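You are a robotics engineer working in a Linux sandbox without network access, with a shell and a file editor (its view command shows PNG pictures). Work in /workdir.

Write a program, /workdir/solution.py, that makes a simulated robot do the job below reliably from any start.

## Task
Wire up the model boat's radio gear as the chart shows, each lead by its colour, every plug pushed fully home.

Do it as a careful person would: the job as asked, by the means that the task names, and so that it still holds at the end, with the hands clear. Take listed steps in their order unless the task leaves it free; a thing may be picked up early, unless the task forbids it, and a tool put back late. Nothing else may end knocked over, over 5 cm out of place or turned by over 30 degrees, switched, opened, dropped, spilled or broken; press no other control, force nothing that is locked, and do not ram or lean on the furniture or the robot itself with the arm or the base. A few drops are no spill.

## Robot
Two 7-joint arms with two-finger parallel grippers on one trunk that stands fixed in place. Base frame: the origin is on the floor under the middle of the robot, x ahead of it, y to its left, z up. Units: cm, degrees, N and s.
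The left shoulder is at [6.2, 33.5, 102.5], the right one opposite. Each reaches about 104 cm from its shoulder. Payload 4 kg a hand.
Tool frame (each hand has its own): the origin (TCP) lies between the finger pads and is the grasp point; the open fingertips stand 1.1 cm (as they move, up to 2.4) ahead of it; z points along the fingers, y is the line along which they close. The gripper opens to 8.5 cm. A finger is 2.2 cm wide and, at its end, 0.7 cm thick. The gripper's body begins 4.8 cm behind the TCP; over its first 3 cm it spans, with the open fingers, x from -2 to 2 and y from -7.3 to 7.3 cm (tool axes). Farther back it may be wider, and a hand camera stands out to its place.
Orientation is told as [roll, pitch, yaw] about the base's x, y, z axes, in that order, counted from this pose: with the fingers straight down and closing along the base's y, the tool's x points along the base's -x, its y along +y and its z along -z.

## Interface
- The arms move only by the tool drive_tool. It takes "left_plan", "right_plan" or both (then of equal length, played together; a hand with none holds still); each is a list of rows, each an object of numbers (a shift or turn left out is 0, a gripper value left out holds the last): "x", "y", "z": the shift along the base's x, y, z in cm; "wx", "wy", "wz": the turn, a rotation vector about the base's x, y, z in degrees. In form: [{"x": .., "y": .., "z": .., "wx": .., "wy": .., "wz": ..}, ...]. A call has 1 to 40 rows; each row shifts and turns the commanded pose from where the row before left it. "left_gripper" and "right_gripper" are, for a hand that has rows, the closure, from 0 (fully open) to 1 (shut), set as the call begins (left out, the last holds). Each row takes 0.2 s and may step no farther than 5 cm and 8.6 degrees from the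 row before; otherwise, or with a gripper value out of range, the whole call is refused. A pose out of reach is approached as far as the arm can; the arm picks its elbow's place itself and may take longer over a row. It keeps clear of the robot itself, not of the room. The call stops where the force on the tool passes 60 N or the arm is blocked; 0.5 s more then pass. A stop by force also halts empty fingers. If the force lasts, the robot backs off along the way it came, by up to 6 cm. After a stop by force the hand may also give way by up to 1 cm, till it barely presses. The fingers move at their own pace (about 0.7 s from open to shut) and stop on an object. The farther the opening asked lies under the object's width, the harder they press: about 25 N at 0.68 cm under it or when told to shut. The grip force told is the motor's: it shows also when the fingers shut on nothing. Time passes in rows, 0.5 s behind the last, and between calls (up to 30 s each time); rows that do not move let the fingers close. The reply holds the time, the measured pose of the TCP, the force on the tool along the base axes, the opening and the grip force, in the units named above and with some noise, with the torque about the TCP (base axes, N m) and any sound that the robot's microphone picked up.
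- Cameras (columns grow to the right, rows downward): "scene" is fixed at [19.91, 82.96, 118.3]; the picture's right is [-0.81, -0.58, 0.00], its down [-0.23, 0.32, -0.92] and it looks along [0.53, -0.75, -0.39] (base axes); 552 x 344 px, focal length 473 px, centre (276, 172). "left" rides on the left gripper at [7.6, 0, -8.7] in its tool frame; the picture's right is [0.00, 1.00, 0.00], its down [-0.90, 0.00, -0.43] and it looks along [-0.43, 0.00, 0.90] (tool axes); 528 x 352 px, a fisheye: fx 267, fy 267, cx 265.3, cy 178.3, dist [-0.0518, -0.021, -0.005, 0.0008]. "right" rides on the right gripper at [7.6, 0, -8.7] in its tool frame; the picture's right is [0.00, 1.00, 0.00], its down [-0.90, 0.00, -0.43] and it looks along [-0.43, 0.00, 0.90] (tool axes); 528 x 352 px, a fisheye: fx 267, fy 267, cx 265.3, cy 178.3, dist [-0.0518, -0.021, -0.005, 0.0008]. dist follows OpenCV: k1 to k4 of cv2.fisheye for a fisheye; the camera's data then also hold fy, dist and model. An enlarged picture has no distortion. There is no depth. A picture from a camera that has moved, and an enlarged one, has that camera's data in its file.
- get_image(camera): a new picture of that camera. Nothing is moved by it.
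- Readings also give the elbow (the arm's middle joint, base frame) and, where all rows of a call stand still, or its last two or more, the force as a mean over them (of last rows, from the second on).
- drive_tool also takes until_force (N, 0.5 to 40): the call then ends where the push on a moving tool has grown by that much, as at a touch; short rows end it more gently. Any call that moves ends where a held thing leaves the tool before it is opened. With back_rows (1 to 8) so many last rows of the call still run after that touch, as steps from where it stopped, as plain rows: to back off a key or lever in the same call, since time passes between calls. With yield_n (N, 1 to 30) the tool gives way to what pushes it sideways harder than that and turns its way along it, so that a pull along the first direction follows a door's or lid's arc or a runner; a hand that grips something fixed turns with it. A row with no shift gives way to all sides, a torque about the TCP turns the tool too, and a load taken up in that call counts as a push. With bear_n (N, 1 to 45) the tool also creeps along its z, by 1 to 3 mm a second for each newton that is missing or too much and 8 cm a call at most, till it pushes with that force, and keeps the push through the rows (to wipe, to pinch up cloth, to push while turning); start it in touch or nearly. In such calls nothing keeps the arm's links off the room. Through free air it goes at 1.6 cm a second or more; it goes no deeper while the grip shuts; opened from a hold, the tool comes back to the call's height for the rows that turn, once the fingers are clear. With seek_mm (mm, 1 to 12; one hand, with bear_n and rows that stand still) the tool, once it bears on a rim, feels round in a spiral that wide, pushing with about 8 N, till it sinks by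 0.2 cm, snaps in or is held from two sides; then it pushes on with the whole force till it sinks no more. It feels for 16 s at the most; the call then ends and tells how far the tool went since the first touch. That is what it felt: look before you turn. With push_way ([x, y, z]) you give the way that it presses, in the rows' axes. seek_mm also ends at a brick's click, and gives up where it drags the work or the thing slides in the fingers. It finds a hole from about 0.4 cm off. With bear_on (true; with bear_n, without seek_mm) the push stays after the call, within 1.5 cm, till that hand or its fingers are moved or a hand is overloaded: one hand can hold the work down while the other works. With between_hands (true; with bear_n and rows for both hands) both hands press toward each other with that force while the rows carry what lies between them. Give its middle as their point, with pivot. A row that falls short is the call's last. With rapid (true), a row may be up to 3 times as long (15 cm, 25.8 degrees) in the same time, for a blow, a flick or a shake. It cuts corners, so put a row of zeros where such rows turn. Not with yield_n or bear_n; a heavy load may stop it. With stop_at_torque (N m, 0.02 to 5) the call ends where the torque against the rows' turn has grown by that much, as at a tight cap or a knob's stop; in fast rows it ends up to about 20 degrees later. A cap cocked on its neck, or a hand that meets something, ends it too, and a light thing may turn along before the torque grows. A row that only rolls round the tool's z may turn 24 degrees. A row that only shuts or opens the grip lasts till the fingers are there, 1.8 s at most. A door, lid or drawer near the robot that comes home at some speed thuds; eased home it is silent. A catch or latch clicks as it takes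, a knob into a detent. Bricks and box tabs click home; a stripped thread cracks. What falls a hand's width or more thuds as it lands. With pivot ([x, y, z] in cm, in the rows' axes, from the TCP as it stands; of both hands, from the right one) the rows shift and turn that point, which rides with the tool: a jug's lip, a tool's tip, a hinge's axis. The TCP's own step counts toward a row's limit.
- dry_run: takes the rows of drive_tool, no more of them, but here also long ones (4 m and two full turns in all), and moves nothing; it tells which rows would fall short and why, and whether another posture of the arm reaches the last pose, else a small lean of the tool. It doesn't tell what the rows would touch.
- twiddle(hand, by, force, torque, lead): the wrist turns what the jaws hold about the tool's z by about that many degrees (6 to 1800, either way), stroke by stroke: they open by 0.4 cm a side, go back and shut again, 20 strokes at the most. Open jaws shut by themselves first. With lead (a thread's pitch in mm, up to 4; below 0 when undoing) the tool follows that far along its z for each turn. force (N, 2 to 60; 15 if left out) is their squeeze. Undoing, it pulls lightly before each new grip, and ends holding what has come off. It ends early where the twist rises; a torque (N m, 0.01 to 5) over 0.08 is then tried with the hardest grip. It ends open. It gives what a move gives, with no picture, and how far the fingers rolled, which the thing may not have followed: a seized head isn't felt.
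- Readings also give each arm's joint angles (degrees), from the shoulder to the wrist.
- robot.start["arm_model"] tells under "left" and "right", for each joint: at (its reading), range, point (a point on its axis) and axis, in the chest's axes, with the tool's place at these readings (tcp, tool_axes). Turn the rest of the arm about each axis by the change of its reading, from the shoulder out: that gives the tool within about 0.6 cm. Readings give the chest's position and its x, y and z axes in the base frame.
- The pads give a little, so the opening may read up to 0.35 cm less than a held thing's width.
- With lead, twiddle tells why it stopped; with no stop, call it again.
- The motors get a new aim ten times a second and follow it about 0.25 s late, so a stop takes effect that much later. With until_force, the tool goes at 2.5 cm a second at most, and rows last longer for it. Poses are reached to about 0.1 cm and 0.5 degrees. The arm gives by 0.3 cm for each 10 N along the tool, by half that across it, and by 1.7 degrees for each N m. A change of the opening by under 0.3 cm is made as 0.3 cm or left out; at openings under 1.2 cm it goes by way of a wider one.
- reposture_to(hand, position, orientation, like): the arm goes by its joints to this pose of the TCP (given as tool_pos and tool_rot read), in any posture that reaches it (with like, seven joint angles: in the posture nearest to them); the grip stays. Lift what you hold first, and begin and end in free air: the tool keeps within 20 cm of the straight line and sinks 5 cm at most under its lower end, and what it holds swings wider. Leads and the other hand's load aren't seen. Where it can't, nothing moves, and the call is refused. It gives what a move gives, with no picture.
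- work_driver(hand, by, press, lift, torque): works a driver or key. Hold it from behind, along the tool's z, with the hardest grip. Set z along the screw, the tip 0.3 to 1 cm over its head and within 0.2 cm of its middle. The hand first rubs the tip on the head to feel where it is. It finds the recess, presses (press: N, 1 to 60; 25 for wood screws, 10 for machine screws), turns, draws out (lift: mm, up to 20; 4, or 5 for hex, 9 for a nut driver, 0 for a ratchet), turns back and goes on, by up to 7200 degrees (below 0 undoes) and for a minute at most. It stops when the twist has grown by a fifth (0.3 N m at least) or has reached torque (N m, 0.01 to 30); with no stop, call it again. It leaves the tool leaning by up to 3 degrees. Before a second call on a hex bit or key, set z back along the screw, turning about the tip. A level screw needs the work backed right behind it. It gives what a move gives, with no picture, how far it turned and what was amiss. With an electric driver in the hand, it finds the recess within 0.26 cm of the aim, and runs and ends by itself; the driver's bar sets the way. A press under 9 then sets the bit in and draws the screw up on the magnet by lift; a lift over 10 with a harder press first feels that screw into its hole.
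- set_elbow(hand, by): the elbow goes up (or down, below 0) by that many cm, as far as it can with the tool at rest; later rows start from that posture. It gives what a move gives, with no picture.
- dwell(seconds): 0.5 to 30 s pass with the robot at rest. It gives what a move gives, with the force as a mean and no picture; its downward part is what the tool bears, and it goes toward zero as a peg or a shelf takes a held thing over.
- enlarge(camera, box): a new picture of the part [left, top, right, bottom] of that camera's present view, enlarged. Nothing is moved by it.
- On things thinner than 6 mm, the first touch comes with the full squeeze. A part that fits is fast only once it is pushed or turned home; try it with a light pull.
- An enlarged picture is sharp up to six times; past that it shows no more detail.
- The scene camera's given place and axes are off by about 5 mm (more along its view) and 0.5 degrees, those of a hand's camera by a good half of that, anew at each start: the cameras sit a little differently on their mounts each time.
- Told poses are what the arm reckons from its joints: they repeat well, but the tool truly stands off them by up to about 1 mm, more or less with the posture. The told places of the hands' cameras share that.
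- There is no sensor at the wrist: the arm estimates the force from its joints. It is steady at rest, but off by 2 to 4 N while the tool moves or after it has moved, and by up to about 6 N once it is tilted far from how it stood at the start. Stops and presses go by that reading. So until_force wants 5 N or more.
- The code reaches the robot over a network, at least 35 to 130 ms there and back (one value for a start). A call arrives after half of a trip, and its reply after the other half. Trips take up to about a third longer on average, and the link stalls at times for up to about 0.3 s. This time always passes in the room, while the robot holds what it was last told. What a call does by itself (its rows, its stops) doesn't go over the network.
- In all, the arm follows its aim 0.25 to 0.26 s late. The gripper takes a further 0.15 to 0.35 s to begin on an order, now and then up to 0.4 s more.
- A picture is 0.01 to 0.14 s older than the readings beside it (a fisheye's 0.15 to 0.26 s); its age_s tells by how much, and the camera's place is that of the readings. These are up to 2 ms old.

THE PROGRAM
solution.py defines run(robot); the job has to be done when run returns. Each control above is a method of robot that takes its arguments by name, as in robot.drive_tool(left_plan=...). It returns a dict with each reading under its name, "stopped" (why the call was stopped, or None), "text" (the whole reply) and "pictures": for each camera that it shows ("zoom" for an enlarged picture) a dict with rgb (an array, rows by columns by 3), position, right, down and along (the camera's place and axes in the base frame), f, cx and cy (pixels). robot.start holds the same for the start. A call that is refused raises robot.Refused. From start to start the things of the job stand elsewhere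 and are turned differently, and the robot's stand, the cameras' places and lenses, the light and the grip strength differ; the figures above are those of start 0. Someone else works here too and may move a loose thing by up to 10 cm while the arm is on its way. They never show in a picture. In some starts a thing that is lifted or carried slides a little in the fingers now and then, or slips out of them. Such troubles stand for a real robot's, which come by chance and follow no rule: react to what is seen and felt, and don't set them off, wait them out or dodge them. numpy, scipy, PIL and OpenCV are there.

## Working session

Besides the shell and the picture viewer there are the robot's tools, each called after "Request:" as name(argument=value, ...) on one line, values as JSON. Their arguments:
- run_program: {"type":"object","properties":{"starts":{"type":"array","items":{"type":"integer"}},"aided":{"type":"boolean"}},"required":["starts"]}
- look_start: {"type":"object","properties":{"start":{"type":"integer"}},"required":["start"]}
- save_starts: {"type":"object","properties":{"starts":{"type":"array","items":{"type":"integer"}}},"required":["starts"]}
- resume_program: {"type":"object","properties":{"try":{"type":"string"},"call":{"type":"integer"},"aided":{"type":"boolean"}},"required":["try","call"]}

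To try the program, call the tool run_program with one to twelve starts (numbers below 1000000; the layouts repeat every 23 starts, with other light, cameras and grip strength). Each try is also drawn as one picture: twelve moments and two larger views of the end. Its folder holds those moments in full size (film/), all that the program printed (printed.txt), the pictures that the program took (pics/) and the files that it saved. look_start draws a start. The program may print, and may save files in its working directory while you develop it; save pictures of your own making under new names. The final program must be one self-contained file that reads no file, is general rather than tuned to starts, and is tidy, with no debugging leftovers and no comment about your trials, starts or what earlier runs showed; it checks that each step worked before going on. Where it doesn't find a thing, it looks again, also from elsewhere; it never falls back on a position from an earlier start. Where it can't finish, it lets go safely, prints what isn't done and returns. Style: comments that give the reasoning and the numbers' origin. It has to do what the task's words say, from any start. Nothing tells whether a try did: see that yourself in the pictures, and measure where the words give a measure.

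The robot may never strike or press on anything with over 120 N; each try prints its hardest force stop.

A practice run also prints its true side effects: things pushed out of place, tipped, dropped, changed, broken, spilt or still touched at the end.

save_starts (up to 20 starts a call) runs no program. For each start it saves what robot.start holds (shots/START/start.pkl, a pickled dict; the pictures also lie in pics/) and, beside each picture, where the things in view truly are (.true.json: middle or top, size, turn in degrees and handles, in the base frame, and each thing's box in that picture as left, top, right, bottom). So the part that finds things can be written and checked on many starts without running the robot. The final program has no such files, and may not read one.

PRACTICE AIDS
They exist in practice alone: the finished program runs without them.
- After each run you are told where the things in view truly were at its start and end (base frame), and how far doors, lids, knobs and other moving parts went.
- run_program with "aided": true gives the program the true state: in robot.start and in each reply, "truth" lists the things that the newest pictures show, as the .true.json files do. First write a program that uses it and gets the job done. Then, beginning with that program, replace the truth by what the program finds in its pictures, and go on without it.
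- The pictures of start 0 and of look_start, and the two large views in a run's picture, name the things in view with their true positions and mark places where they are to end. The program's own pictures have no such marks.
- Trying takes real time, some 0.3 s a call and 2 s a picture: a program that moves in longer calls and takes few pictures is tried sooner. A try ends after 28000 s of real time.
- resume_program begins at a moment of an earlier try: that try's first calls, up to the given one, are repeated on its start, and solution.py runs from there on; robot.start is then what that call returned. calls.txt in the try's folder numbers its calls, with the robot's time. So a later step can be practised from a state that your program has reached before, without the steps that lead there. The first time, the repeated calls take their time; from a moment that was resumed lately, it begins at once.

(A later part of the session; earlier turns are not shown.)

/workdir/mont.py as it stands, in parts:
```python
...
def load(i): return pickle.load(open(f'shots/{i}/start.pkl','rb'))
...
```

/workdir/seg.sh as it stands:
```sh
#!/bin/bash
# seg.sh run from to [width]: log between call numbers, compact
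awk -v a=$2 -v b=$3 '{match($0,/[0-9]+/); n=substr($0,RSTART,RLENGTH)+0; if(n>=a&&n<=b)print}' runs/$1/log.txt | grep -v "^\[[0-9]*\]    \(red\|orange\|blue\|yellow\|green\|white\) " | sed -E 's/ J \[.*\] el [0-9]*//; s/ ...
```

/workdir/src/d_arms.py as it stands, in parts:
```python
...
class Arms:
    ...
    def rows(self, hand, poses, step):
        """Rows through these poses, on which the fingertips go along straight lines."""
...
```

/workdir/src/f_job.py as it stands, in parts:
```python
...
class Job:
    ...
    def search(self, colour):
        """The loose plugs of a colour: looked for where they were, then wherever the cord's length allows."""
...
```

```bash
cd /workdir && sed -n 25,60p src/t_exp.py; ls runs | grep 013; grep -h -v "^  <" runs/013_start*/log.txt | grep -E "hang|land|EXP" | cut -c1-200 | head -20
```

```text
        arms.call("dwell", seconds=1.0)
        arms.call("get_image", camera="scene"); note("hang", arms.pose(hand), truth_of(colour))
        job.views = [arms.picture(hand)]
        job.carry(colour, hold, hold.pose(high - 7 * UP + heading(way), way, 20 + hold.tilt))
        arms.call("get_image", camera="scene"); note("touch", truth_of(colour))
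        turning = board.to_base([8.0, board.to_board(tip)[1], CARRY_HEIGHT + 3])
        outward = arms.outward(hand, turning)
        job.carry(colour, hold, hold.pose(turning, outward, 12 + hold.tilt))
        arms.call("set_elbow", hand=hand, by=30)
        job.carry(colour, hold, hold.pose(turning, outward, 60 + hold.tilt))
        arms.call("get_image", camera="scene"); note("turned", truth_of(colour))
        for k in range(3):
            off = tip + 0.6 * heading(board.yaw)
            near = hold.on_tip(colour, off, wyaw, SWIVEL_LEAN)
            job.carry(colour, hold, raised(near, 6.0))
            arms.go(hand, near, step=1.0, until_force=BUMP)
            hold = job.check_hold(colour, hold)
            for f, t in enumerate(np.linspace(hold.tilt, TILTS[0], 4)):
                arms.move({hand: [hold.swivelled(t).on_tip(colour, tip + 0.1 * f * UP, wyaw, SWIVEL_LEAN)]}, step=0.15, until_force=28)
            arms.go(hand, (arms.tcp(hand) + 0.8 * heading(board.yaw) + 0.5 * UP, wyaw, SWIVEL_LEAN))
            hold = job.check_hold(colour, hold.swivelled(TILTS[0]))
            if hold.is_good():
                break
        arms.call("get_image", camera="scene"); note("swivelled", truth_of(colour))
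        yaw = planner.socket_yaw(hand, socket, hold)
        job.carry(colour, hold, raised(arms.pose(hand), 7.0), hold.pose(board.to_base([5.0, SOCKETS[socket][0], CARRY_HEIGHT - 0.3]), yaw, 90.0))
        hold = job.check_hold(colour, hold)
        job.plug_in(colour, hold, socket, yaw)
        arms.call("get_image", camera="scene"); note("done", truth_of(colour))
        job.picture_from(spot, 18.0, (-4, 0), 34.0); note("done", truth_of(colour))
      except Setback as e:
        note("SETBACK", e)
        job.recover()
    job.park(HANDS)
013_start0
013_start3
[43] EXP orange [72.68 47.26 74.81  3.18  0.  ] 0 [([72.5, 47.4, 74.6], -87.0, 90), ([72.8, 41.8, 74.6], -87.0, 90)]
[50] wall [ 3.6 22.8  3. ] 0 landing [77.93 43.79 74.16]
[53] hang (array([ 72.04,  39.56, 108.95]), np.float64(37.03258070560332), np.float64(19.700208975587273)) [([72.2, 39.7, 107.1], -52.0, 70), ([78.2, 43.6, 78.9], 125.0, 4)]
[97] EXP green [ 73.55 -16.12  74.73 374.6   -0.94] 0 [([73.2, -16.1, 74.6], -75.0, 90), ([74.7, -21.4, 74.6], -75.0, 90)]
[104] wall [  3.6 -10.4   2.7] 20 landing [74.85  2.8  74.16]
[107] hang (array([ 67.81,   1.27, 109.18]), np.float64(12.865962014421086), np.float64(19.900052624262607)) [([67.7, 1.3, 107.2], -75.0, 70), ([72.9, 2.3, 78.9], 98.0, 4)]
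[135] EXP red [75.4  37.1  74.81  9.62  0.  ] 0 [([75.3, 37.2, 74.7], -81.0, 90), ([77.6, 30.3, 74.6], -74.0, 90)]
[142] wall [ 3.6 26.8  3. ] 0 landing [75.95 50.79 74.16]
[145] hang (array([ 71.13,  45.47, 108.92]), np.float64(48.96840427399394), np.float64(20.000211253033832)) [([71.2, 45.6, 107.1], -39.0, 70), ([74.8, 50.2, 78.8], 137.0, 2)]
[172] SETBACK the left hand did not get there (stopped in row 8 (left hand): the force on the tool changed by as much as was asked; the commanded pose now lies on the row's line, as far along as the t
[44] EXP orange [ 77.37  32.25  74.74 324.26   0.  ] 0 [([80.8, 36.7, 74.6], -126.0, 90), ([77.5, 32.2, 74.6], -126.0, 90)]
[51] wall [ 3.6 22.8  3. ] 0 landing [77.66 27.04 74.09]
[54] hang (array([ 70.66,  25.38, 108.89]), np.float64(13.299999999999997), np.float64(20.2)) [([75.5, 24.5, 78.8], 97.0, 6), ([70.9, 25.5, 107.1], -77.0, 70)]
[99] EXP green [ 72.25 -23.42  74.65 367.03  -0.49] 0 [([72.0, -23.5, 74.6], -83.0, 90), ([72.7, -29.0, 74.6], -83.0, 90)]
[106] wall [  3.6 -10.4   2.7] 10 landing [74.71 -8.96 74.09]
[109] hang (array([ 67.6 ,  -9.36, 109.15]), np.float64(2.1325807056033455), np.float64(19.700208975587266)) [([67.5, -9.4, 107.2], -88.0, 70), ([72.7, -8.1, 78.8], 94.0, 4)]
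[144] EXP red [78.84 20.95 74.74  8.26  0.  ] -4 [([79.1, 20.8, 74.6], -80.0, 90), ([79.8, 15.4, 74.6], -81.0, 90)]
[152] wall [ 3.6 26.8  3. ] 0 landing [77.65 32.04 74.09]
[155] hang (array([ 70.52,  29.75, 109.13]), np.float64(17.468404273993926), np.float64(20.000211253033832)) [([70.9, 29.9, 106.8], -70.0, 74), ([78.0, 29.3, 78.9], 109.0, 3)]
[192] EXP yellow [ 72.97 -13.77  74.65  27.58   0.44] 0 [([72.8, -13.9, 74.7], -62.0, 90), ([74.8, -16.8, 74.7], -76.0, 90)]
```

View /workdir/runs/016_start6/film.png

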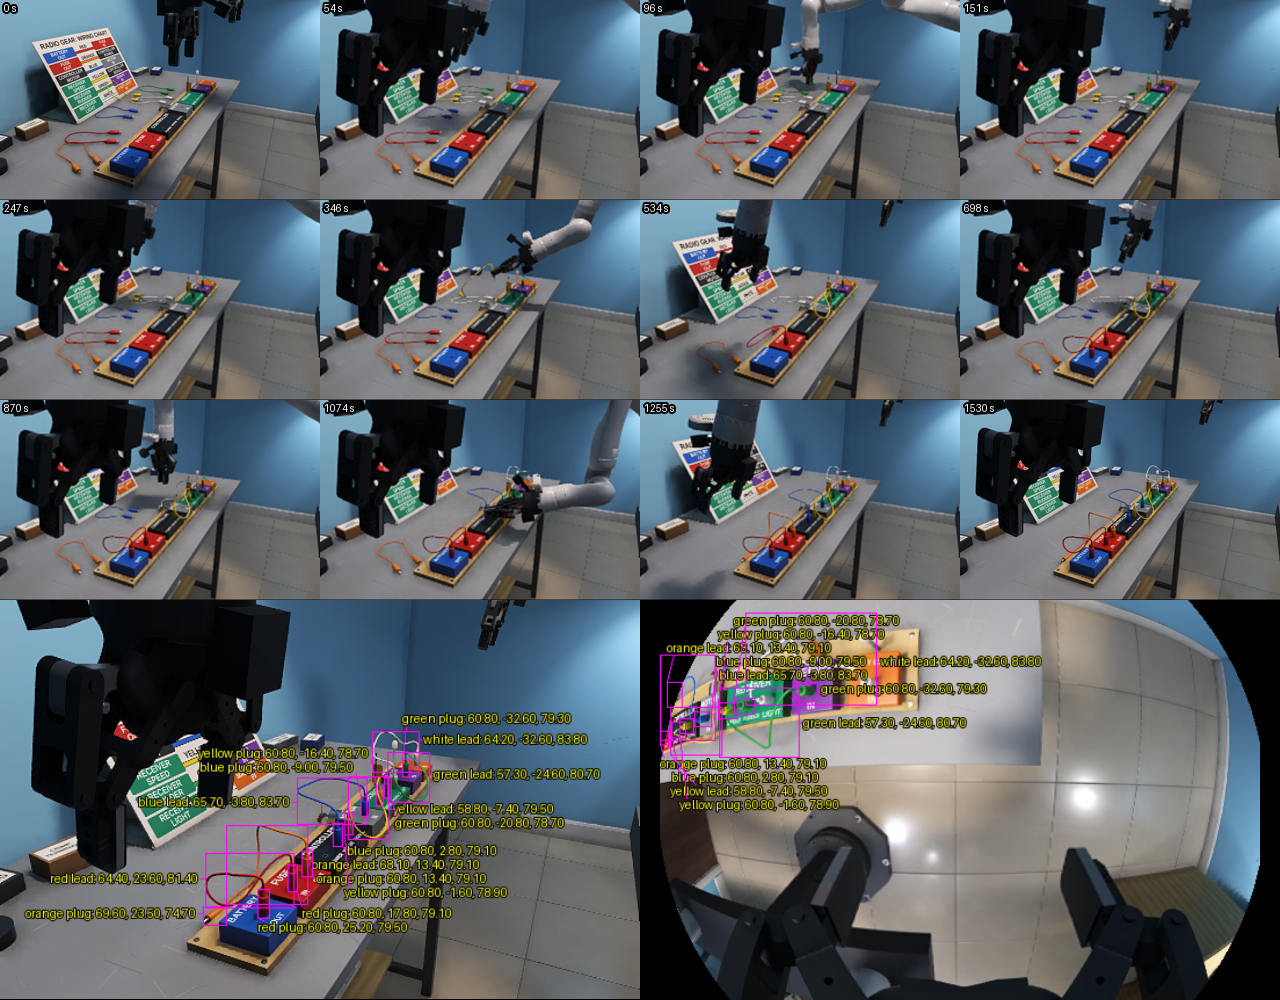

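```bash
cd /workdir && grep -h -v "^  <" runs/013_start*/log.txt | grep -E "\] (wall|touch|turned|done|SETBACK)" | sed 's/np.float64//g' | cut -c1-130 | awk '$2!="done"||p!="done"{print} {p=$2}'; sed -n 1,75p src/c_plugs.py
```

```text
[50] wall [ 3.6 22.8  3. ] 0 landing [77.93 43.79 74.16]
[56] touch [([73.1, 40.2, 100.1], -52.0, 70), ([78.1, 44.7, 75.8], 128.0, 41)]
[60] turned [([68.9, 33.7, 90.3], -87.0, 30), ([84.7, 49.3, 75.1], 157.0, 66)]
[80] SETBACK the left hand did not get there (out of reach)
[104] wall [  3.6 -10.4   2.7] 20 landing [74.85  2.8  74.16]
[110] touch [([68.6, 1.5, 100.2], -75.0, 70), ([74.3, 3.3, 75.9], 98.0, 42)]
[114] turned [([68.5, 0.4, 90.2], -57.0, 30), ([74.7, 3.6, 75.0], 96.0, 70)]
[124] SETBACK the right hand did not get there (out of reach)
[142] wall [ 3.6 26.8  3. ] 0 landing [75.95 50.79 74.16]
[148] touch [([72.0, 46.4, 100.1], -39.0, 70), ([75.1, 51.2, 75.9], 139.0, 36)]
[152] turned [([68.9, 37.7, 90.4], -82.0, 30), ([75.1, 49.7, 74.9], -7.0, 77)]
[172] SETBACK the left hand did not get there (stopped in row 8 (left hand): the force on the tool changed by as much as was asked
[51] wall [ 3.6 22.8  3. ] 0 landing [77.66 27.04 74.09]
[57] touch [([77.3, 25.1, 75.7], 100.0, 46), ([71.9, 25.7, 100.1], -77.0, 71)]
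[61] turned [([77.4, 24.0, 75.1], 136.0, 65), ([68.6, 24.0, 90.4], -100.0, 31)]
[84] SETBACK the plug in FUSE OUT is not home
[106] wall [  3.6 -10.4   2.7] 10 landing [74.71 -8.96 74.09]
[112] touch [([68.5, -9.2, 100.3], -87.0, 70), ([74.4, -8.1, 75.9], 87.0, 43)]
[116] turned [([68.5, -9.5, 90.3], -69.0, 30), ([74.7, -7.8, 75.0], 80.0, 70)]
[133] SETBACK the right hand did not get there (out of reach)
[152] wall [ 3.6 26.8  3. ] 0 landing [77.65 32.04 74.09]
[158] touch [([72.0, 30.3, 99.8], -70.0, 74), ([76.5, 27.9, 75.8], 100.0, 42)]
[162] turned [([68.8, 27.9, 90.2], -91.0, 35), ([76.1, 27.9, 75.2], 53.0, 64)]
[181] SETBACK the red plug slipped out
[199] wall [ 3.6 -7.2  2.7] 20 landing [78.71 -9.96 74.09]
[205] touch [([72.6, -8.4, 100.1], -105.0, 71), ([79.4, -8.4, 75.7], 75.0, 48)]
[209] turned [([68.6, -6.3, 90.1], -67.0, 31), ([79.9, -12.4, 75.0], 49.0, 71)]
[219] SETBACK the right hand did not get there (out of reach)


# ---------------------------------------------------------------- finding plugs

class Plug:
    """A plug: the middle of its barrel, the bearing of its tail and how far the tail is raised."""

    def __init__(self, colour, pose, score=1.0):
        self.colour, self.score = colour, score
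        self.pose = np.array(pose, float)
        self.at, self.yaw, self.pitch = self.pose[:3], self.pose[3], self.pose[4]
        self.pin = pin_way(self.pose)


def pin_way(poses):
    pitch = np.radians(poses[..., 4:])
    return -np.cos(pitch) * heading(poses[..., 3]) - np.sin(pitch) * UP


def colour_map(view, colour):
    """A picture that is about 1 higher on a lead of this colour than beside it."""
    if colour not in view.maps:
        rgb = cv2.GaussianBlur(view.rgb.astype(np.float32), (0, 0), 0.7) * view.gain
        if colour == "white":  # white is told by being brighter than what is next to it, in light or shade
            view.maps[colour] = np.log(rgb.min(2) + 10.0) / 0.3
        else:
            hue, saturation, value = cv2.split(cv2.cvtColor(rgb, cv2.COLOR_RGB2HSV))
            middle, tolerance = HUES[colour]
            view.maps[colour] = (ramp(-np.abs(wrap(hue - middle)), -1.5 * tolerance, -tolerance)
                                 * ramp(saturation, 0.25, 0.6) * ramp(value, 10, 25)).astype(np.float32)
    return view.maps[colour]


def table_gain(view, board):
    """Channel gains that make the bare table grey, which takes out the camera's colour cast."""
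    grid = level_grid(board.to_base([20.0, board.to_board(view.at)[1], 0.0]), 9.0, 0.3)
    rgb = view.sample(view.rgb, grid)[view.sees(grid)].astype(np.float32) + 1.0
    lit = rgb[rgb.sum(1) >= np.median(rgb.sum(1))]
    tint = np.median(lit / lit.mean(1, keepdims=True), axis=0)
    return np.clip(1.0 / tint, 0.85, 1.18).astype(np.float32)


# A plug's outline.  Flanks: place along the axis, radius.  Rims: place, radius, and angles round
# the half of the rim that shows, without its middle, which the pin or the cord hides.
FLANKS = [(t, 0.64) for t in (-1.0, -0.5, 0.0, 0.5, 1.0)] + [(-1.7, 0.33), (-2.1, 0.28)]
RIMS = [(BARREL_HALF, 0.63, (30, 55, 125, 150)), (-BARREL_HALF, 0.6, (20, 40, 140, 160))]


def outline(poses, eye, flanks=FLANKS, rims=RIMS):
    """Points on the outline of plugs as seen from `eye`, and the outward direction at each."""
    middle, pin = poses[:, None, :3], pin_way(poses)[:, None]
    side = unit(np.cross(pin, middle - eye))
    along, radius = np.array(flanks).T[..., None]
    points = [middle + along * pin + sign * radius * side for sign in (-1, 1)]
    normals = [np.broadcast_to(sign * side, points[0].shape) for sign in (-1, 1)]
    for along, radius, angles in rims:
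        end = middle + along * pin
        sight = unit(end - eye)
        squash = (sight * pin).sum(-1, keepdims=True)
        outward = np.sign(along) * unit(pin - squash * sight)
        turn = np.radians(angles)[:, None]
        points.append(end + radius * (np.cos(turn) * side + np.abs(squash) * np.sin(turn) * outward))
        normals.append(unit(np.abs(squash) * np.cos(turn) * side + np.sin(turn) * outward))
    return np.concatenate(points, 1), np.concatenate(normals, 1)


def likeness(poses, colour, views, probes=(0.06, 0.14, 0.28)):
    """For each view and pose, how much of the outline has the colour inside and not outside."""
    scores = []
    for view in views:
        points, normals = outline(poses, view.at)
        image = colour_map(view, colour)
        steps = [view.sample(image, points - d * normals) - view.sample(image, points + d * normals) for d in probes]
        scores.append((np.clip(steps, -0.3, 1.0) * view.sees(points)).mean((0, 2)))
    return np.array(scores)
```

```bash
cd /workdir && sed -n 75,205p src/c_plugs.py; cat off.py
```

```text
    return np.array(scores)


def climb(score, start, spread, rounds=9, count=160):
    """Maximise by drawing trials round the best ones so far (the cross-entropy method)."""
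    chance = np.random.default_rng(0)
    best, shape = np.array(start, float), np.diag(np.square(spread)) + 1e-12 * np.eye(len(start))
    for _ in range(rounds):
        trials = best + chance.normal(size=(count, len(best))) @ np.linalg.cholesky(shape).T
        top = trials[np.argsort(-score(trials))[:count // 8]]
        shape = 0.3 * shape + 0.7 * (top - best).T @ (top - best) / len(top)
        best = top.mean(0)
    return best


def fit_plug(plug, views, spread):
    """The pose near `plug` that suits the views best."""
    def score(poses):
        stray = ((poses - plug.pose) / np.maximum(spread, 1e-3)) ** 2
        return likeness(poses, plug.colour, views).mean(0) - 0.002 * stray.sum(1)

    pose = climb(score, plug.pose, spread)
    return Plug(plug.colour, pose, likeness(pose[None], plug.colour, views).mean())


def fullness(pose, colour, view):
    """Share of the barrel's inside that stands out from its surroundings; lettering has gaps."""
    image, pin = colour_map(view, colour), pin_way(pose)
    side = unit(np.cross(pin, pose[:3] - view.at))
    inside = pose[:3] + np.linspace(-1.2, 1.2, 17)[:, None, None] * pin + np.linspace(-0.4, 0.4, 7)[:, None] * side
    points, normals = outline(pose[None], view.at)
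    inside, around = view.sample(image, inside), np.median(view.sample(image, points + 0.3 * normals))
    return np.mean(inside - around > 0.5 * max(np.percentile(inside, 75) - around, 0.3)) ** 2


def cord_sign(plug, views):
    """How clearly a cord leaves the tail, 3.4 cm from the middle, where a pin would have ended."""
    fan = np.repeat(plug.pose[None, None], 5, 0).repeat(25, 1)
    fan[..., 3] += np.linspace(-30, 30, 25)
    fan[..., 4] += np.linspace(-8, 8, 5)[:, None]
    ridges = [v.sample(colour_map(v, plug.colour), plug.at - 3.4 * pin_way(fan)) for v in views]
    return np.mean([np.minimum(r.max(1) - np.median(r, axis=1), 1.0) for r in ridges])


def disc(radius):
    size = 2 * int(round(radius)) + 1
    return cv2.getStructuringElement(cv2.MORPH_ELLIPSE, (size, size))


def find_plugs(colour, views, board, spot, half):
    """All plugs of this colour within `half` of `spot` that two of the views agree on, the clearest first."""
    step, found = 0.12, []
    grid = level_grid(np.r_[spot[:2], board.table + BARREL_RADIUS], half + 3.0, step)
    for view in views:
        # Barrels are wider than cords and narrower than modules or the chart's fields.
        flat = view.sample(colour_map(view, colour), grid)
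        blobs = cv2.morphologyEx(flat, cv2.MORPH_OPEN, disc(0.4 / step)) - cv2.morphologyEx(flat, cv2.MORPH_OPEN, disc(1.0 / step))
        blobs = cv2.GaussianBlur(np.minimum(blobs, 1.0) * view.sees(grid), (0, 0), 0.6 / step)
        peaks = (blobs == cv2.dilate(blobs, disc(1.2 / step))) & (blobs > 0.25) & board.open_to_plugs(grid)
        for peak in grid[peaks][np.argsort(-blobs[peaks])][:10]:
            seeing = [v for v in views if v.sees(peak, 8)]
            if len(seeing) < 2 or any(np.linalg.norm(view.slide(p.at, peak[2]) - peak) < 1.3 for p in found):
                continue
            # One view gives the line of sight; the others tell how high on it the plug is.
            places = np.array([view.slide(peak, board.table + h) for h in np.arange(BARREL_RADIUS, 9.0, 0.55)])
            poses = np.array([[*at, yaw, pitch] for at in places[board.clearance(places) > 0.2]
                              for yaw in range(0, 360, 15) for pitch in (0, 35, 70)])
            if not len(poses):
                continue
            rough = likeness(poses, colour, seeing, (0.35,)).mean(0)
            if rough.max() < PLUG_SEEN:
                continue
            ends = [fit_plug(Plug(colour, pose), seeing, [0.3, 0.3, 0.4, 10, 12])
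                    for pose in (poses[rough.argmax()], poses[rough.argmax()] * [1, 1, 1, 1, -1] + [0, 0, 0, 180, 0])]
            for end in ends:  # a plug is as sure as its second best view
                scores = likeness(end.pose[None], colour, seeing)[:, 0] * [fullness(end.pose, colour, v) for v in seeing]
                end.score = np.sort(scores)[-2] * (0.6 + 0.4 * cord_sign(end, seeing)) * (end.pitch > -45)
            plug = max(ends, key=lambda p: p.score)
            if (plug.score > PLUG_SEEN and plug.at[2] > board.table and board.open_to_plugs(plug.at)
                    and board.clearance(plug.at) > 0.3 and all(np.linalg.norm(plug.at - p.at) > 1.1 for p in found)):
                found.append(plug)
    return sorted(found, key=lambda p: -p.score)


TRACE_STEP = 0.6


def streak_map(view, colour, spot):
    """Like colour_map, from 0 to 1, but only for what is under 2 cm wide at the distance of `spot`."""
    width = int(2.0 * view.focal[0] / ((spot - view.at) @ view.axes[:, 2])) | 1
    streaks = cv2.morphologyEx(colour_map(view, colour), cv2.MORPH_TOPHAT, np.ones((width, width), np.uint8))
    return ramp(streaks, 0.4, 1.2) if colour == "white" else streaks


def cord_points(colour, views, spot, half, heights):
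    """Places (x, y) round `spot` where all views show this lead at one of these heights."""
    streaks = [cv2.dilate(streak_map(v, colour, spot), disc(2)) for v in views]
    points = [np.full((1, 2), 1e3)]
    for height in heights:
        grid = level_grid(np.r_[spot[:2], height], half, 0.15)
        seen = np.array([v.sees(grid) for v in views])
        shown = np.array([v.sample(s, grid) > 0.5 for v, s in zip(views, streaks)])
        points.append(grid[(shown | ~seen).all(0) & (2 * seen.sum(0) > len(views))][:, :2])
    return np.concatenate(points)


def trace_cord(plug, views, board, length):
    """Points along the cord from a plug's tail on, as far as it shows within this length (a beam search)."""
    step, bends = TRACE_STEP, np.random.default_rng(0).normal(size=(60, 3)) * 0.25
    streaks = [cv2.GaussianBlur(streak_map(v, plug.colour, plug.at), (0, 0), 1.5) for v in views]
    paths, ways = (plug.at - RELIEF_END * plug.pin)[None, None], -plug.pin[None]
    totals, shown = np.zeros(1), np.ones((1, 1))
    for _ in range(int(length / step)):
        next_ways = unit(ways[:, None] + bends)
        ends = paths[:, -1:] + step * next_ways
        seen = np.mean([v.sample(s, ends) * v.sees(ends) for v, s in zip(views, streaks)], axis=0)
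        buried = (ends[..., 2] < board.table - 0.1) | (board.clearance(ends) < -0.2)
        gains = totals[:, None] + seen - 0.8 * ((next_ways - ways[:, None]) ** 2).sum(-1) - buried
        i, j = np.unravel_index(np.argsort(-gains.ravel())[:80], gains.shape)
        paths, shown = np.concatenate([paths[i], ends[i, j, None]], 1), np.c_[shown[i], seen[i, j]]
        ways, totals = next_ways[i, j], gains[i, j]
    lost = np.flatnonzero(np.convolve(shown[0], np.ones(3) / 3, "valid") < 0.4)
    return paths[0, :lost[0] + 1] if len(lost) else paths[0]


def edge_map(view, blur):
    """The direction of edges as (cos, sin) of twice its angle, about 1 long on any clear edge, faint or strong."""
    if blur not in view.maps:
        log = np.log(cv2.GaussianBlur(view.rgb.astype(np.float32), (0, 0), 1.2) + 15.0)
        dx, dy = (cv2.Sobel(log, cv2.CV_32F, *order, scale=0.125) for order in ((1, 0), (0, 1)))
        power = (dx ** 2 + dy ** 2).sum(2)
import sys,glob,pickle,time,json,numpy as np,pv
exec(''.join(open(f).read() for f in sorted(glob.glob('src/[a-e]_*.py'))))
np.set_printoptions(precision=2,suppress=True,linewidth=200)
def note(*a): print(*a)
def keep(*a): pass
def cal(run): return pickle.load(open(glob.glob(f'runs/{run}/k*_cal.pkl')[0],'rb'))
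def view(run,n,hand):
    c=cal(run); v=View(pv.pic(run,n),c['mounts'][hand]); v.gain=c['gains'][hand]; return v
def kept(run,name): return [(int(f.split('/')[-1][1:].split('_')[0]),pickle.load(open(f,'rb'))) for f in sorted(glob.glob(f'runs/{run}/k*_{name}.pkl'))]
def draw(v,plug,im=None,col=(0,255,0)):
    im=v.rgb[:,:,::-1].copy() if im is None else im
    u=plug.pin; s=unit(np.cross(u,plug.at-v.at)); m=np.cross(u,s); L=PIN_LENGTH[plug.colour in POWER_LEADS]
    a=np.linspace(0,2*np.pi,24)[:,None]
    for t,r in ((1.3,.63),(-1.3,.6),(-2.3,.25),(1.3+L-.03,0.1)):
        for p in v.project(plug.at+t*u+r*(np.cos(a)*s+np.sin(a)*m)): cv2.circle(im,(int(p[0]),int(p[1])),1,col,-1)
    return im
```

```bash
cd /workdir && cat > v/dets.py <<'EOF'
import re,sys,glob,pickle,numpy as np
col=sys.argv[1]; rows=[]
for run in sorted(sum([glob.glob(f'runs/{p}_start*') for p in sys.argv[2:]],[])):
    b=pickle.load(open(glob.glob(run+'/k*_cal.pkl')[0],'rb'))['board']
    for l in open(run+'/log.txt'):
        m=re.match(r'\[(\d+)\]    (\w+) (.*)',l)
        if m and (m[2]==col or (col=='other' and m[2] in 'red orange blue yellow green'.split())):
            for s,p in re.findall(r'([\d.]+)\[(.*?)\]',m[3]):
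                p=[float(x) for x in p.split()]
                rows.append((float(s),p[0]-b[0],p[1]-b[1],p[2],p[4],int(m[1]),int(run.split('start')[1])))
r=np.array(rows); np.save('v/dets.npy',r)
for name,k in (('table',(r[:,3]<1.6)&(r[:,1]>7.8)),('low on board',(r[:,3]<2.8)&(r[:,1]<=7.8)),('air behind',(r[:,3]>=1.6)&(r[:,1]>7.8)),('over board',(r[:,3]>=2.8)&(r[:,1]<=7.8))):
    print(f'{name:14s}',np.histogram(r[k,0],[.3,.42,.5,.55,.6,.65,.7,.75,.8,.85,1.01])[0])
EOF
python3 v/dets.py white 016; python3 v/dets.py other 016; grep -E "^\[[0-9]*\]    white" runs/016_start0/log.txt | sed -n 1,14p | sed 's/  */ /g' | cut -c1-150
```

```text
table          [ 30  23  20  23  26  17  15   7   5 212]
low on board   [56 51 33 18 11  3  0  0  0  1]
air behind     [39 37 25 19 16  4  4  1  0  1]
over board     [ 77 106  78  43  18  17   7   3   4   3]
table          [134  49  17  24  21  42  83 124 181 260]
low on board   [6 6 1 0 1 1 1 1 1 5]
air behind     [3 0 0 1 0 0 0 0 0 0]
over board     [190  14  12   7   1   1   0   0   0   0]
[35] white 0.61[ 65.7 44. 7.9 313.4 50.3] 0.41[67.6 42.3 8.3 83.6 80.6] 0.41[ 84.3 40.3 0.3 195. 45.3]
[41] white 0.97[77.3 9.1 1. 17.7 -1.1] 0.90[75.6 14.3 1.1 18. -3. ] 0.52[63.8 -3.3 3.9 84.2 8.3]
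[48] white 0.67[ 77.4 8.8 0.8 386.4 -11.5] 0.43[ 64.6 -7.5 6.2 204.4 84.6] 0.42[ 64.2 -10.3 5. 6.8 68.2]
[55] white 0.87[75.6 14.3 0.9 17.4 -0.9] 0.48[67.5 24.3 4.6 32.5 64.2] 0.37[ 82.6 20.8 0.2 499.8 6.9]
[100] white 0.99[75.6 14.3 0.9 17.3 -2.4] 0.76[ 77.2 9.4 1.3 363.1 -21.3] 0.41[ 68.3 13.1 1.7 269.4 -12.6]
[153] white 0.49[ 67.6 37.8 7.5 250.8 77. ] 0.44[ 65. 40.9 1.9 333.2 95.1] 0.42[ 66.9 29.4 5.4 189.9 76.4]
[199] white 0.52[ 73.4 39.4 1.1 114.1 -29.8] 0.37[69.6 31.3 8.5 41.4 76.6] 0.37[ 69.5 36.1 7.9 448.1 -22.5]
[233] white 0.46[ 63.9 40.5 8.1 181.7 -12.6] 0.42[ 61.9 30.1 1.4 181.3 -0.9] 0.33[ 59.7 30.3 1.5 -10.2 -6.4]
[239] white 0.44[ 63.6 49.7 3.8 177.2 62.5] 0.41[ 61.9 30.2 2.2 153.2 56.7] 0.37[ 60.6 41. 1.4 330.2 60.6]
[252] white 0.44[ 63.9 40.5 8. 184.8 -14.1] 0.38[ 62.8 30.1 1.5 182.1 -2.3] 0.35[ 61.6 40.4 7.9 192.2 67.2]
[258] white 0.50[ 64.4 46.2 4.7 299.5 68.1] 0.37[62.9 38.3 8.4 65.4 81.2] 0.37[ 62.2 30.2 2.3 147.3 63.5]
[271] white 0.44[ 64. 40.4 7.9 182.8 -12.9] 0.42[ 61.2 40.5 7.7 199.5 77.9] 0.41[61.8 30.1 1.5 -1.5 0.5]
[277] white 0.55[ 65.9 44.3 8.6 307.4 64.9] 0.45[ 62.1 30.3 2.6 160.9 52. ] 0.43[ 64.6 49.7 4.3 361. 29.5]
[290] white 0.40[ 61. 40.8 9.1 183.9 80.1] 0.38[ 63. 49.7 4.8 179.7 -19.4]
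```

```bash
cd /workdir && grep -E "^  <(72[89]|73[0-4]|88[4-6])>" runs/016_start0/log.txt | sed -E 's/ +/ /g; s/, /,/g' | cut -c1-190; ./seg.sh 016_start0 369 427 150 | grep -v "^ <"; ./seg.sh 016_start1 61 92 150 | grep -v "^ <"; ./seg.sh 016_start8 478 500 150 | grep -v "^ <"
```

```text
 <729> 1359.5 drive l n=9 [68.45,-2.76,94.57] [0.5,19.9,166.5] F [-1.1,-1.0,-1.1] g 8.5 0.0 J [38,48,16,55,-8,58,-13] el 130 
 <731> 1367.9 drive l n=24 [49.9,52.07,103.97] [-0.2,10.3,179.5] F [1.3,-2.7,-1.7] g 8.5 0.1 J [-8,17,24,88,-13,66,36] el 142 
 <732> 1375.0 drive r n=32 [74.77,3.67,86.29] [0.1,-14.0,2.6] F [2.1,-2.0,-0.5] g 2.48 0.0 J [27,72,-21,18,28,78,147] el 115 
 <733> 1377.7 drive r n=40 [74.91,3.22,85.76] [-0.1,-13.9,36.3] F [1.1,-1.9,-0.1] g 2.48 0.0 J [17,78,-79,24,76,82,175] el 111 
 <734> 1378.6 drive r n=14 [74.89,3.24,85.75] [-0.1,-14.0,36.8] F [0.5,-1.2,-0.5] g 2.48 0.1 J [17,79,-86,24,84,84,175] el 110 
 <884> 1592.3 drive l n=21 [49.78,50.53,103.33] [-1.4,9.1,-179.0] F [0.2,-1.0,0.3] g 8.5 0.1 J [-25,16,-3,89,-1,64,22] el 142 
 <885> 1593.8 drive r n=40 [71.41,5.12,89.81] [0.0,-11.2,38.3] F [0.4,-1.1,-0.2] g 2.48 0.0 J [20,77,-97,22,93,92,174] el 112 
 <886> 1594.6 drive r n=12 [71.35,5.05,89.84] [0.0,-11.2,38.8] F [0.2,-1.0,0.1] g 2.48 0.1 J [20,77,-97,23,93,92,174] el 112 
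[369] option left [77.33 9.09 74.69 17.44 0. ] (-8,array([-0.42,0. ,1.88])) 6.0 clutter 0.0
[369] option right [77.33 9.09 74.69 17.44 0. ] (-20,array([-0.34,0. ,2.03])) 18.0 clutter 0.0
[369] option left [75.66 14.33 74.69 17.56 0. ] (-4,array([-0.44,0. ,1.83])) 5.5 clutter 0.0
[369] option right [75.66 14.33 74.69 17.56 0. ] (-24,array([-0.32,0. ,2.08])) 19.0 clutter 0.0
[369] CONNECT white RECEIVER LIGHT left [77.33 9.09 74.69 17.44 0. ] -8 []
[372] close 1.0 [-0.03 -0.03 0. 0.03 -0. ]
[374] touch 0.03
[377] hold 0.5 [-0.45 -0. 1.95] -8.1 => [-0.54 0.04 1.93] -9.2 
[378] wall [4.2 -11.9 2.5] -18 58
[388] swivel 2.69 -0.26 [11.7 0. 4.7]
[390] hold 0.57 [-0.52 0.04 2.16] 15.0 => [-0.51 0.05 2.21] 22.2 
[393] hold 0.55 [-0.51 0.05 2.21] 22.2 => [-0.04 0.06 2.05] 35.3 
[393] trouble: the white plug does not go into RECEIVER LIGHT
[400] SETBACK the white plug does not go into RECEIVER LIGHT
[406] option left [73.92 5.61 75. 332.62 15.08] (10,array([-0.5 ,0. ,1.69])) 0.5 clutter 0.33
[406] option right [73.92 5.61 75. 332.62 15.08] (-8,array([-0.46,0. ,1.68])) 6.0 clutter 0.33
[406] CONNECT white RECEIVER LIGHT left [73.92 5.61 75. 332.62 15.08] 10 []
[409] close 0.95 [-0.06 0. -0. 3.02 0. ]
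[411] touch 0.11
[414] hold 0.53 [-0.58 0. 1.72] 10.2 => [-0.64 0.08 1.76] 13.5 
[420] hold 0.51 [-0.64 0.08 1.76] 13.5 => [-0.11 0.08 1.71] 39.8 
[420] trouble: the white plug does not go into RECEIVER LIGHT
[427] SETBACK the white plug does not go into RECEIVER LIGHT
[61] option left [79.98 3.21 74.68 347.03 0. ] (-15,array([-0.37,0. ,1.96])) 8.0 clutter 0.08
[61] option right [79.98 3.21 74.68 347.03 0. ] (-28,array([-0.29,0. ,2.14])) 20.0 clutter 0.08
[61] option left [78.86 -2.12 74.68 348.62 0. ] (-15,array([-0.37,0. ,1.96])) 8.0 clutter 0.0
[61] option right [78.86 -2.12 74.68 348.62 0. ] (-15,array([-0.37,-0.85,1.96])) 14.5 clutter 0.0
[61] CONNECT white RECEIVER LIGHT left [78.86 -2.12 74.68 348.62 0. ] -15 []
[65] close 1.0 [-0.08 -0.04 0. 0.02 -0. ]
[67] touch -0.02
[70] hold 0.56 [-0.37 -0. 1.96] -15.0 => [-0.42 0.01 1.96] -16.9 
[71] wall [4.2 -11.9 2.5] -18 58
[80] swivel 2.62 -0.02 [11.1 -0.6 4.4]
[82] hold 0.62 [-0.43 0.01 2.2 ] 15.0 => [-0.27 0.08 2.15] 12.1 
[85] hold 0.43 [-0.27 0.08 2.15] 12.1 => [0.4 0.09 1.82] 38.0 
[85] trouble: the white plug does not go into RECEIVER LIGHT
[92] SETBACK the white plug does not go into RECEIVER LIGHT
[478] option left [72.13 44.29 75.12 242.84 22.95] (14,array([-0.49,0. ,1.72])) 1.0 clutter 0.42
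[478] option right [72.13 44.29 75.12 242.84 22.95] None inf clutter 0.42
[478] CONNECT orange CONTROLLER POWER left [72.13 44.29 75.12 242.84 22.95] 14 []
[481] close 0.84 [-0.02 0.08 0. 0.14 0. ]
[483] touch -0.03
[486] hold 0.42 [-0.46 0. 1.75] 13.8 => [-0.27 0.05 1.61] -6.2 
[487] wall [4.2 17.4 2.8] -18 46
[496] swivel 2.19 -0.44 [6.7 -0.7 4.3]
[498] hold 0.48 [-0.26 0.05 1.71] 15.0 => [0.08 0.04 1.6 ] 25.5 
[499] trouble: the orange plug does not go into CONTROLLER POWER
```

```bash
cd /workdir && python3 pv.py 4 300 016_start0 376 381 392 413 016_start1 68 73 84 016_start8 492
```

```text
(no output)
```

View /workdir/v/a.png

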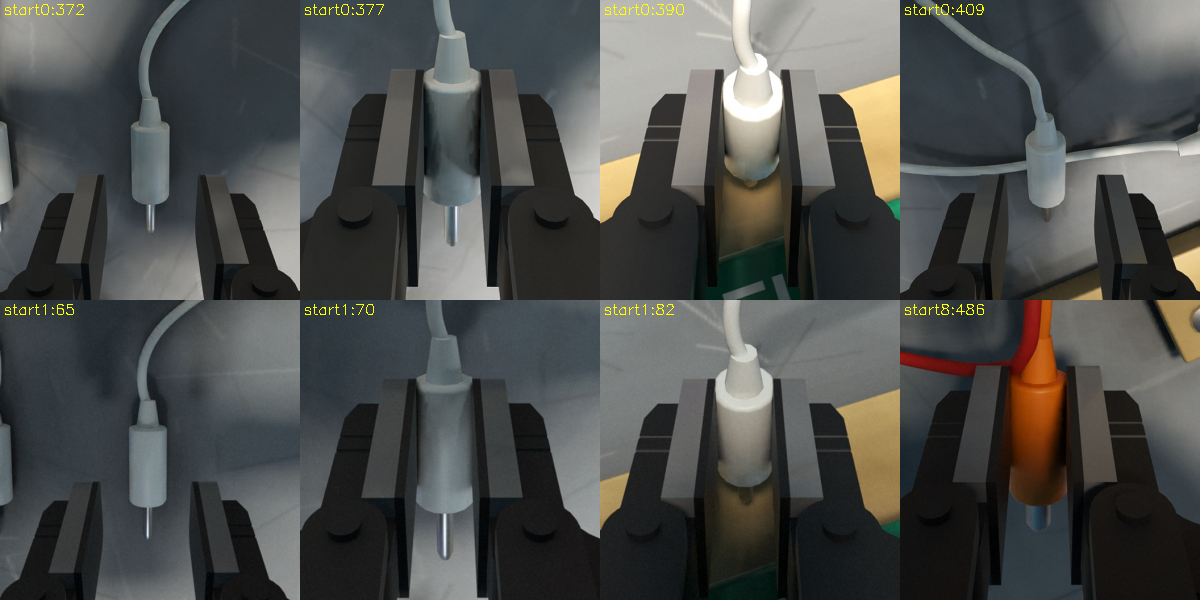

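```bash
cd /workdir && python3 pv.py 4 300 016_start0 393 420 016_start1 85 016_start8 498; grep -E "^  <(39[0-3]|41[4-9])>" runs/016_start0/log.txt | sed -E 's/ +/ /g; s/, /,/g' | cut -c1-170;  grep -E "^  <(8[2-4])>" runs/016_start1/log.txt | sed -E 's/ +/ /g; s/, /,/g' | cut -c1-170
```

```text
 <391> 726.2 drive l n=6 [66.47,-1.51,88.27] [-0.1,57.9,161.6] F [0.5,-1.1,0.8] g 1.29 24.9 J [49,45,19,108,-15,-27,-7] el 131 
 <392> 728.0 drive l n=6 [61.05,-4.78,88.56] [0.0,66.4,159.9] F [-0.6,0.7,1.5] g 1.29 24.4 J [58,48,19,116,-22,-45,-7] el 130 
 <415> 776.2 drive l n=7 [73.21,3.24,87.24] [-0.2,4.9,155.4] F [-1.1,-0.2,1.1] g 1.29 24.1 J [23,69,-2,18,2,86,0] el 117 
 <416> 778.2 drive l n=7 [70.05,-5.56,89.14] [0.3,8.1,148.4] F [-1.1,0.1,-4.5] g 1.29 24.1 J [30,68,-3,19,2,84,0] el 118 
 <417> 779.1 set_e l n=0 [70.05,-5.55,89.11] [0.2,8.1,148.4] F [-1.2,0.0,-4.3] g 1.29 24.1 J [30,68,-3,19,2,84,0] el 118 
 <418> 782.4 drive l n=10 [67.0,-3.7,88.67] [0.5,60.1,148.9] F [-0.6,0.3,-0.6] g 1.29 23.8 J [31,45,2,107,3,-32,-3] el 132 
 <419> 784.0 drive l n=5 [61.28,-4.9,88.28] [-1.0,74.7,158.9] F [2.8,-2.1,0.7] g 1.29 24.2 J [50,53,7,117,-26,-64,0] el 127 
 <83> 143.1 drive l n=6 [66.65,-11.41,87.94] [0.1,57.9,162.3] F [-1.0,-1.2,1.2] g 1.27 39.4 J [73,59,49,94,18,-13,-65] el 123 
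 <84> 144.8 drive l n=6 [60.95,-14.3,88.05] [-1.0,76.6,154.9] F [0.9,-1.7,1.3] g 1.27 38.9 J [91,80,66,107,-7,-37,-66] el 108 
```

View /workdir/v/a.png

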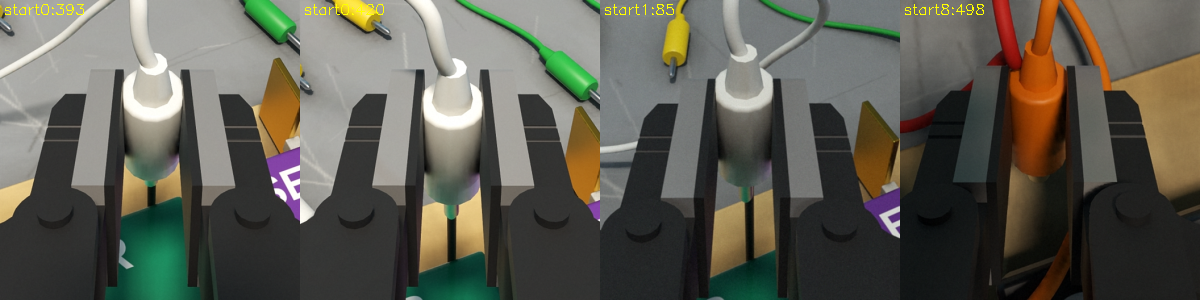

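```bash
cd /workdir && sed -n 205,260p src/c_plugs.py; cat v/holds.py; grep -h "  hold " runs/016_start*/log.txt | python3 -c "
import sys,re,numpy as np
r=[]
for l in sys.stdin:
    m=re.search(r'hold ([\d.]+) \[(.*?)\] (-?[\d.]+) => \[(.*?)\] (-?[\d.]+)',l)
    a=np.array(m[2].split(),float);b=np.array(m[4].split(),float)
    r.append((float(m[1]),float(m[5])-float(m[3]),b[0]-a[0],b[2]-a[2],float(m[3])==15.0))
r=np.array(r); print(len(r))
for k in (0,1):
    q=r[r[:,4]==k]; print(k,len(q),np.histogram(abs(q[:,1]),[0,1,2,3,4,6,8,12,20,90])[0],np.histogram(abs(q[:,2]),[0,.1,.2,.3,.4,.6,2])[0])
"
```

```text
        power = (dx ** 2 + dy ** 2).sum(2)
        doubled = np.dstack([(dx ** 2 - dy ** 2).sum(2), 2 * (dx * dy).sum(2)])
        scale = (power + cv2.dilate(power, disc(3))) / 2 + 0.015 ** 2  # the last is the pictures' grain
        view.maps[blur] = cv2.GaussianBlur(doubled / scale[..., None], (0, 0), blur)
    return view.maps[blur]


def edge_share(poses, colour, view, blur, with_pin):
    """Like likeness, for one close view.

    The glossy barrel and the pin mirror what is round them, so here any edge that runs the right way
    counts, also those inside the outline (at angles below 0).
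    """
    flanks = [(-2.2, 0.26), (-1.85, 0.31)]
    rims = [(BARREL_HALF, 0.63, (25, 40, 55, 70, 110, 125, 140, 155)), (-1.33, 0.61, (20, 35, 50, 130, 145, 160))]
    inner = [(-1.24, 0.63, (-30, -50, -70, -90, -110, -130, -150)), (-1.33, 0.38, (-50, -90, -130)), (-RELIEF_END, 0.24, (-50, -90, -130))]
    if with_pin:
        shoulder, tip = PIN_RIMS[colour in POWER_LEADS]
        flanks.append(shoulder)
        rims += [(*shoulder, (30, 50, 130, 150)), (*tip, (60, 80, 100, 120))]
    points, normals = outline(poses, view.at, flanks, rims + inner)
    x, y = np.moveaxis(unit(view.project(points + 0.01 * normals) - view.project(points)), -1, 0)
    along = (view.sample(edge_map(view, blur), points) * np.dstack([x * x - y * y, 2 * x * y])).sum(-1)
    return 1.2 * along.mean(1) + 0.2 * likeness(poses, colour, [view], (0.06,))[0]


def find_hold(colour, hold, pose, view):
    """How the plug really lies between the fingers, and how well that shows.

    One camera cannot tell how far along its line of sight the plug is; that is taken from `hold`.
    """
    axes = tool_axes(*pose[1:])

    def in_tool(x):
        """x: slide along the plug, place across the jaws, depth, tilt (about the pads' middle)."""
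        tilt = np.radians(x[:, 3:])
        pin = np.c_[-np.cos(tilt), 0 * tilt, np.sin(tilt)]
        return hold.pivot * [1, 0, 1] + (hold.ahead + x[:, :1]) * pin + np.c_[0 * tilt, x[:, 1:3]]

    def shown(x, blur):
        poses = np.c_[pose[0] + in_tool(x) @ axes.T, np.full(len(x), pose[1]), pose[2] + x[:, 3]]
        return edge_share(poses, colour, view, blur, True)

    def score(x, blur=1.5):
        return shown(x, blur) - 0.004 * (((x - [0, 0, 0, hold.tilt]) / [0.6, 0.2, 0.05, 12]) ** 2).sum(1)

    trials = lattice(np.arange(-1.2, 1.21, 0.08), np.arange(-0.24, 0.25, 0.08), 0.0, hold.tilt + np.arange(-30, 31, 3.0))
    x = climb(score, trials[score(trials, 2.5).argmax()], [0.08, 0.04, 0.03, 3.0])
    at = in_tool(x[None])[0]
    return Hold(at - (at - CAMERA_AT) * x[2] / (at - CAMERA_AT)[2], x[3]), shown(x[None], 1.5)[0]
import sys; sys.path.insert(0,'.')
from off import *
ims=[]
for a in sys.argv[1:]:
    if '_' in a: run=a; K=dict(kept(run,'hold')); continue
    n=int(a); k=K[n]; v=view(run,n,k['hand']); hold=Hold(k['at'],k['tilt']); pose=k['pose']
    h,s=find_hold(k['colour'],hold,pose,v)
    p=Plug(k['colour'],[*(pose[0]+tool_axes(*pose[1:])@h.at),pose[1],pose[2]+h.tilt])
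    im=draw(v,p); H,W=im.shape[:2]; im=im[int(H*.05):int(H*.85),int(W*.25):int(W*.75)]
    ims.append(pv.tile(im,480,f'{n} {s:.2f} {h.at} {h.tilt:.0f}'))
pv.montage(ims,4)
431
0 372 [263  65  23   8   6   2   1   1   3] [328  33   7   1   2   1]
1 59 [16  9 10  9  5  3  5  2  0] [44 10  2  2  1  0]
```

```bash
cd /workdir && grep -n "stopped" runs/016_start0/log.txt | grep -v "changed" | cut -c1-260 | head; grep -h "flipped" runs/016_start*/log.txt | cut -c1-100; cat sub.py; python3 - <<'EOF'
import json,glob,collections
n=collections.Counter()
for f in glob.glob('shots/*/pics/*.true.json'):
    t=json.load(open(f)); t=t.get('things',t) if isinstance(t,dict) else t
    for x in t: n[x['name']]+=1
print(n)
EOF
```

```text
156:  <142> 245.5 drive l n=3 [59.36, 11.3, 80.94] [1.6, 77.0, 169.3] F [-3.4, 1.4, 2.8] g 1.29 24.6 J [24, 70, -9, 130, -16, -99, 2] el 116 stopped in row 3 (left hand): it sank and bears again, or is held from two sides; the comm ['the left tool went since t
903:  <792> 1463.8 drive l n=7 [65.74, 14.26, 92.79] [-2.3, 6.0, 162.3] F [-2.8, -3.2, 0.0] g 8.5 1.0 J [13, 44, -9, 62, 10, 67, -6] el 132 stopped in row 6 (left hand): the arm was blocked; the commanded pose is now the measured  
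1003:  <900> 1611.0 drive l n=7 [66.93, 9.65, 94.51] [-2.3, 21.6, 162.8] F [1.6, 3.3, -1.6] g 8.5 0.1 J [18, 37, -8, 76, 13, 45, -15] el 135 stopped in row 4 (right hand): the force on the tool passed its limit at 79 N (the reading 
1011:  <912> 1623.0 drive l n=7 [68.95, 12.12, 94.26] [-2.5, 19.7, 162.8] F [-14.9, 4.8, 1.7] g 8.47 0.1 J [15, 39, -8, 71, 12, 49, -10] el 134 stopped in row 6 (right hand): the arm was blocked (hand on the other arm); the commanded  
def sub(f, *pairs):
    s=open(f).read()
    for a,b in pairs:
        assert s.count(a)==1,(f,a,s.count(a))
        s=s.replace(a,b)
    open(f,'w').write(s)
def cut(f,a,b,new):
    s=open(f).read(); i=s.index(a); j=s.index(b,i) if b else len(s); open(f,'w').write(s[:i]+new+s[j:])
Counter({'red plug': 138, 'orange plug': 138, 'blue plug': 138, 'yellow plug': 138, 'green plug': 138, 'red lead': 69, 'orange lead': 69, 'blue lead': 69, 'yellow lead': 69, 'green lead': 69, 'white lead': 69})
```

```bash
cd /workdir && python3 v/dets.py white 016 015 >/dev/null; python3 - <<'EOF'
import numpy as np
np.set_printoptions(precision=1,suppress=True,linewidth=160)
r=np.load('v/dets.npy'); r[:,0]*=100
t=(r[:,3]<1.6)&(r[:,1]>7.8)
print(r[~t&(r[:,0]>70)].astype(int).tolist())
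q=r[t&(r[:,0]>55)&(r[:,0]<76)]
seen=set()
for x in q:
    k=(int(x[6]),round(x[1]/3),round(x[2]/3))
    if k in seen: continue
    seen.add(k)
    s=r[(r[:,6]==x[6])&(r[:,0]>85)]
    d=np.hypot(s[:,1]-x[1],s[:,2]-x[2]).min()
    print(x.astype(int).tolist(),'TRUE' if d<1.5 else '', end=' ')
EOF
```

```text
[[74, 2, -8, 3, 25, 337, 0], [82, 0, -1, 8, 63, 755, 0], [80, 3, -3, 6, 70, 755, 0], [73, -6, -20, 4, 33, 755, 0], [74, 0, -1, 9, 69, 789, 0], [85, -4, 8, 7, -27, 830, 0], [82, 0, -7, 8, 67, 830, 0], [72, 13, -25, 8, 8, 851, 0], [71, 16, -23, 9, 24, 851, 0], [71, -3, 1, 8, 68, 851, 0], [92, 4, -1, 6, 49, 877, 0], [77, 0, -11, 9, 19, 877, 0], [88, -4, -10, 1, 28, 909, 0], [87, 5, 0, 5, 41, 909, 0], [83, 7, -8, 5, 54, 921, 0], [78, 10, -5, 3, 67, 935, 0], [73, 6, -26, 9, 45, 48, 2], [72, 10, -5, 1, 25, 183, 4], [73, 12, 0, 2, 46, 327, 4], [85, 9, 27, 2, -31, 634, 8], [78, 3, 19, 8, 41, 798, 8], [74, 3, 19, 8, 41, 858, 8], [79, 5, 16, 4, -41, 1179, 8]]
[71, 16, -2, 0, -12, 48, 0] TRUE [55, 8, 20, 0, -5, 198, 0]  [74, 8, 6, 0, 11, 122, 14]  [68, 9, 1, 0, -34, 122, 14]  [67, 9, 1, 0, -23, 134, 14]  [55, 17, -25, 0, -19, 185, 14]  [56, 8, 8, 0, 28, 204, 3]  [60, 27, -12, 0, -29, 41, 5]  [71, 29, -22, 0, -8, 48, 5]  [64, 15, -6, 0, -2, 202, 5] TRUE [61, 9, 5, 0, -32, 215, 5]  [68, 8, 12, 0, 8, 236, 5]  [56, 13, -16, 0, -22, 120, 6]  [75, 11, -9, 0, 9, 156, 6] TRUE [65, 17, 1, 0, -33, 177, 6]  [71, 24, 19, 0, -29, 35, 8]  [56, 23, 27, 0, -38, 35, 8]  [69, 18, -4, 0, 49, 162, 8] TRUE [64, 14, -8, 0, -5, 207, 8] TRUE [63, 11, -11, 0, -1, 433, 0] TRUE [65, 9, 30, 0, 0, 640, 0]  [68, 15, -7, 1, 64, 742, 0] TRUE [59, 12, -9, 0, 33, 883, 0]  [59, 22, -21, 0, -32, 54, 2]  [68, 8, -19, 0, 12, 98, 2]  [68, 9, 16, 1, 40, 203, 2]  [56, 21, 26, 0, -37, 307, 2]  [55, 9, 30, 0, -37, 438, 2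]  [70, 8, 22, 0, 5, 472, 2]  [67, 8, 23, 0, -42, 472, 2]  [63, 9, -20, 0, -34, 121, 3]  [63, 8, 5, 0, -9, 228, 3]  [62, 15, -23, 0, 32, 177, 4]  [60, 9, -19, 0, -37, 196, 4]  [56, 16, -24, 0, 24, 196, 4]  [59, 8, -13, 0, 71, 321, 4]  [59, 15, -7, 1, -42, 439, 5] TRUE [75, 17, -2, 1, 23, 499, 5] TRUE [55, 8, 15, 0, -25, 308, 6]  [68, 29, 10, 1, -17, 41, 7]  [68, 8, 31, 1, -26, 185, 7]  [55, 29, 15, 0, 11, 185, 7]  [62, 8, 26, 0, 73, 220, 7]  [56, 8, 24, 0, -5, 220, 7]  [75, 29, -7, 1, 32, 350, 7]  [60, 15, 24, 0, 66, 407, 8]  [65, 12, 28, 0, 77, 427, 8]  [59, 8, 31, 0, 75, 447, 8]  [59, 9, 19, 0, 23, 546, 8]  [72, 16, -5, 0, 0, 634, 8] TRUE [75, 9, 21, 0, 68, 1085, 8]  [61, 8, 24, 0, 65, 1294, 8] TRUE [61, 8, 8, 0, 18, 101, 9]  [72, 12, -11, 0, 24, 107, 9] TRUE [61, 8, 12, 0, 27, 121, 9]  
```

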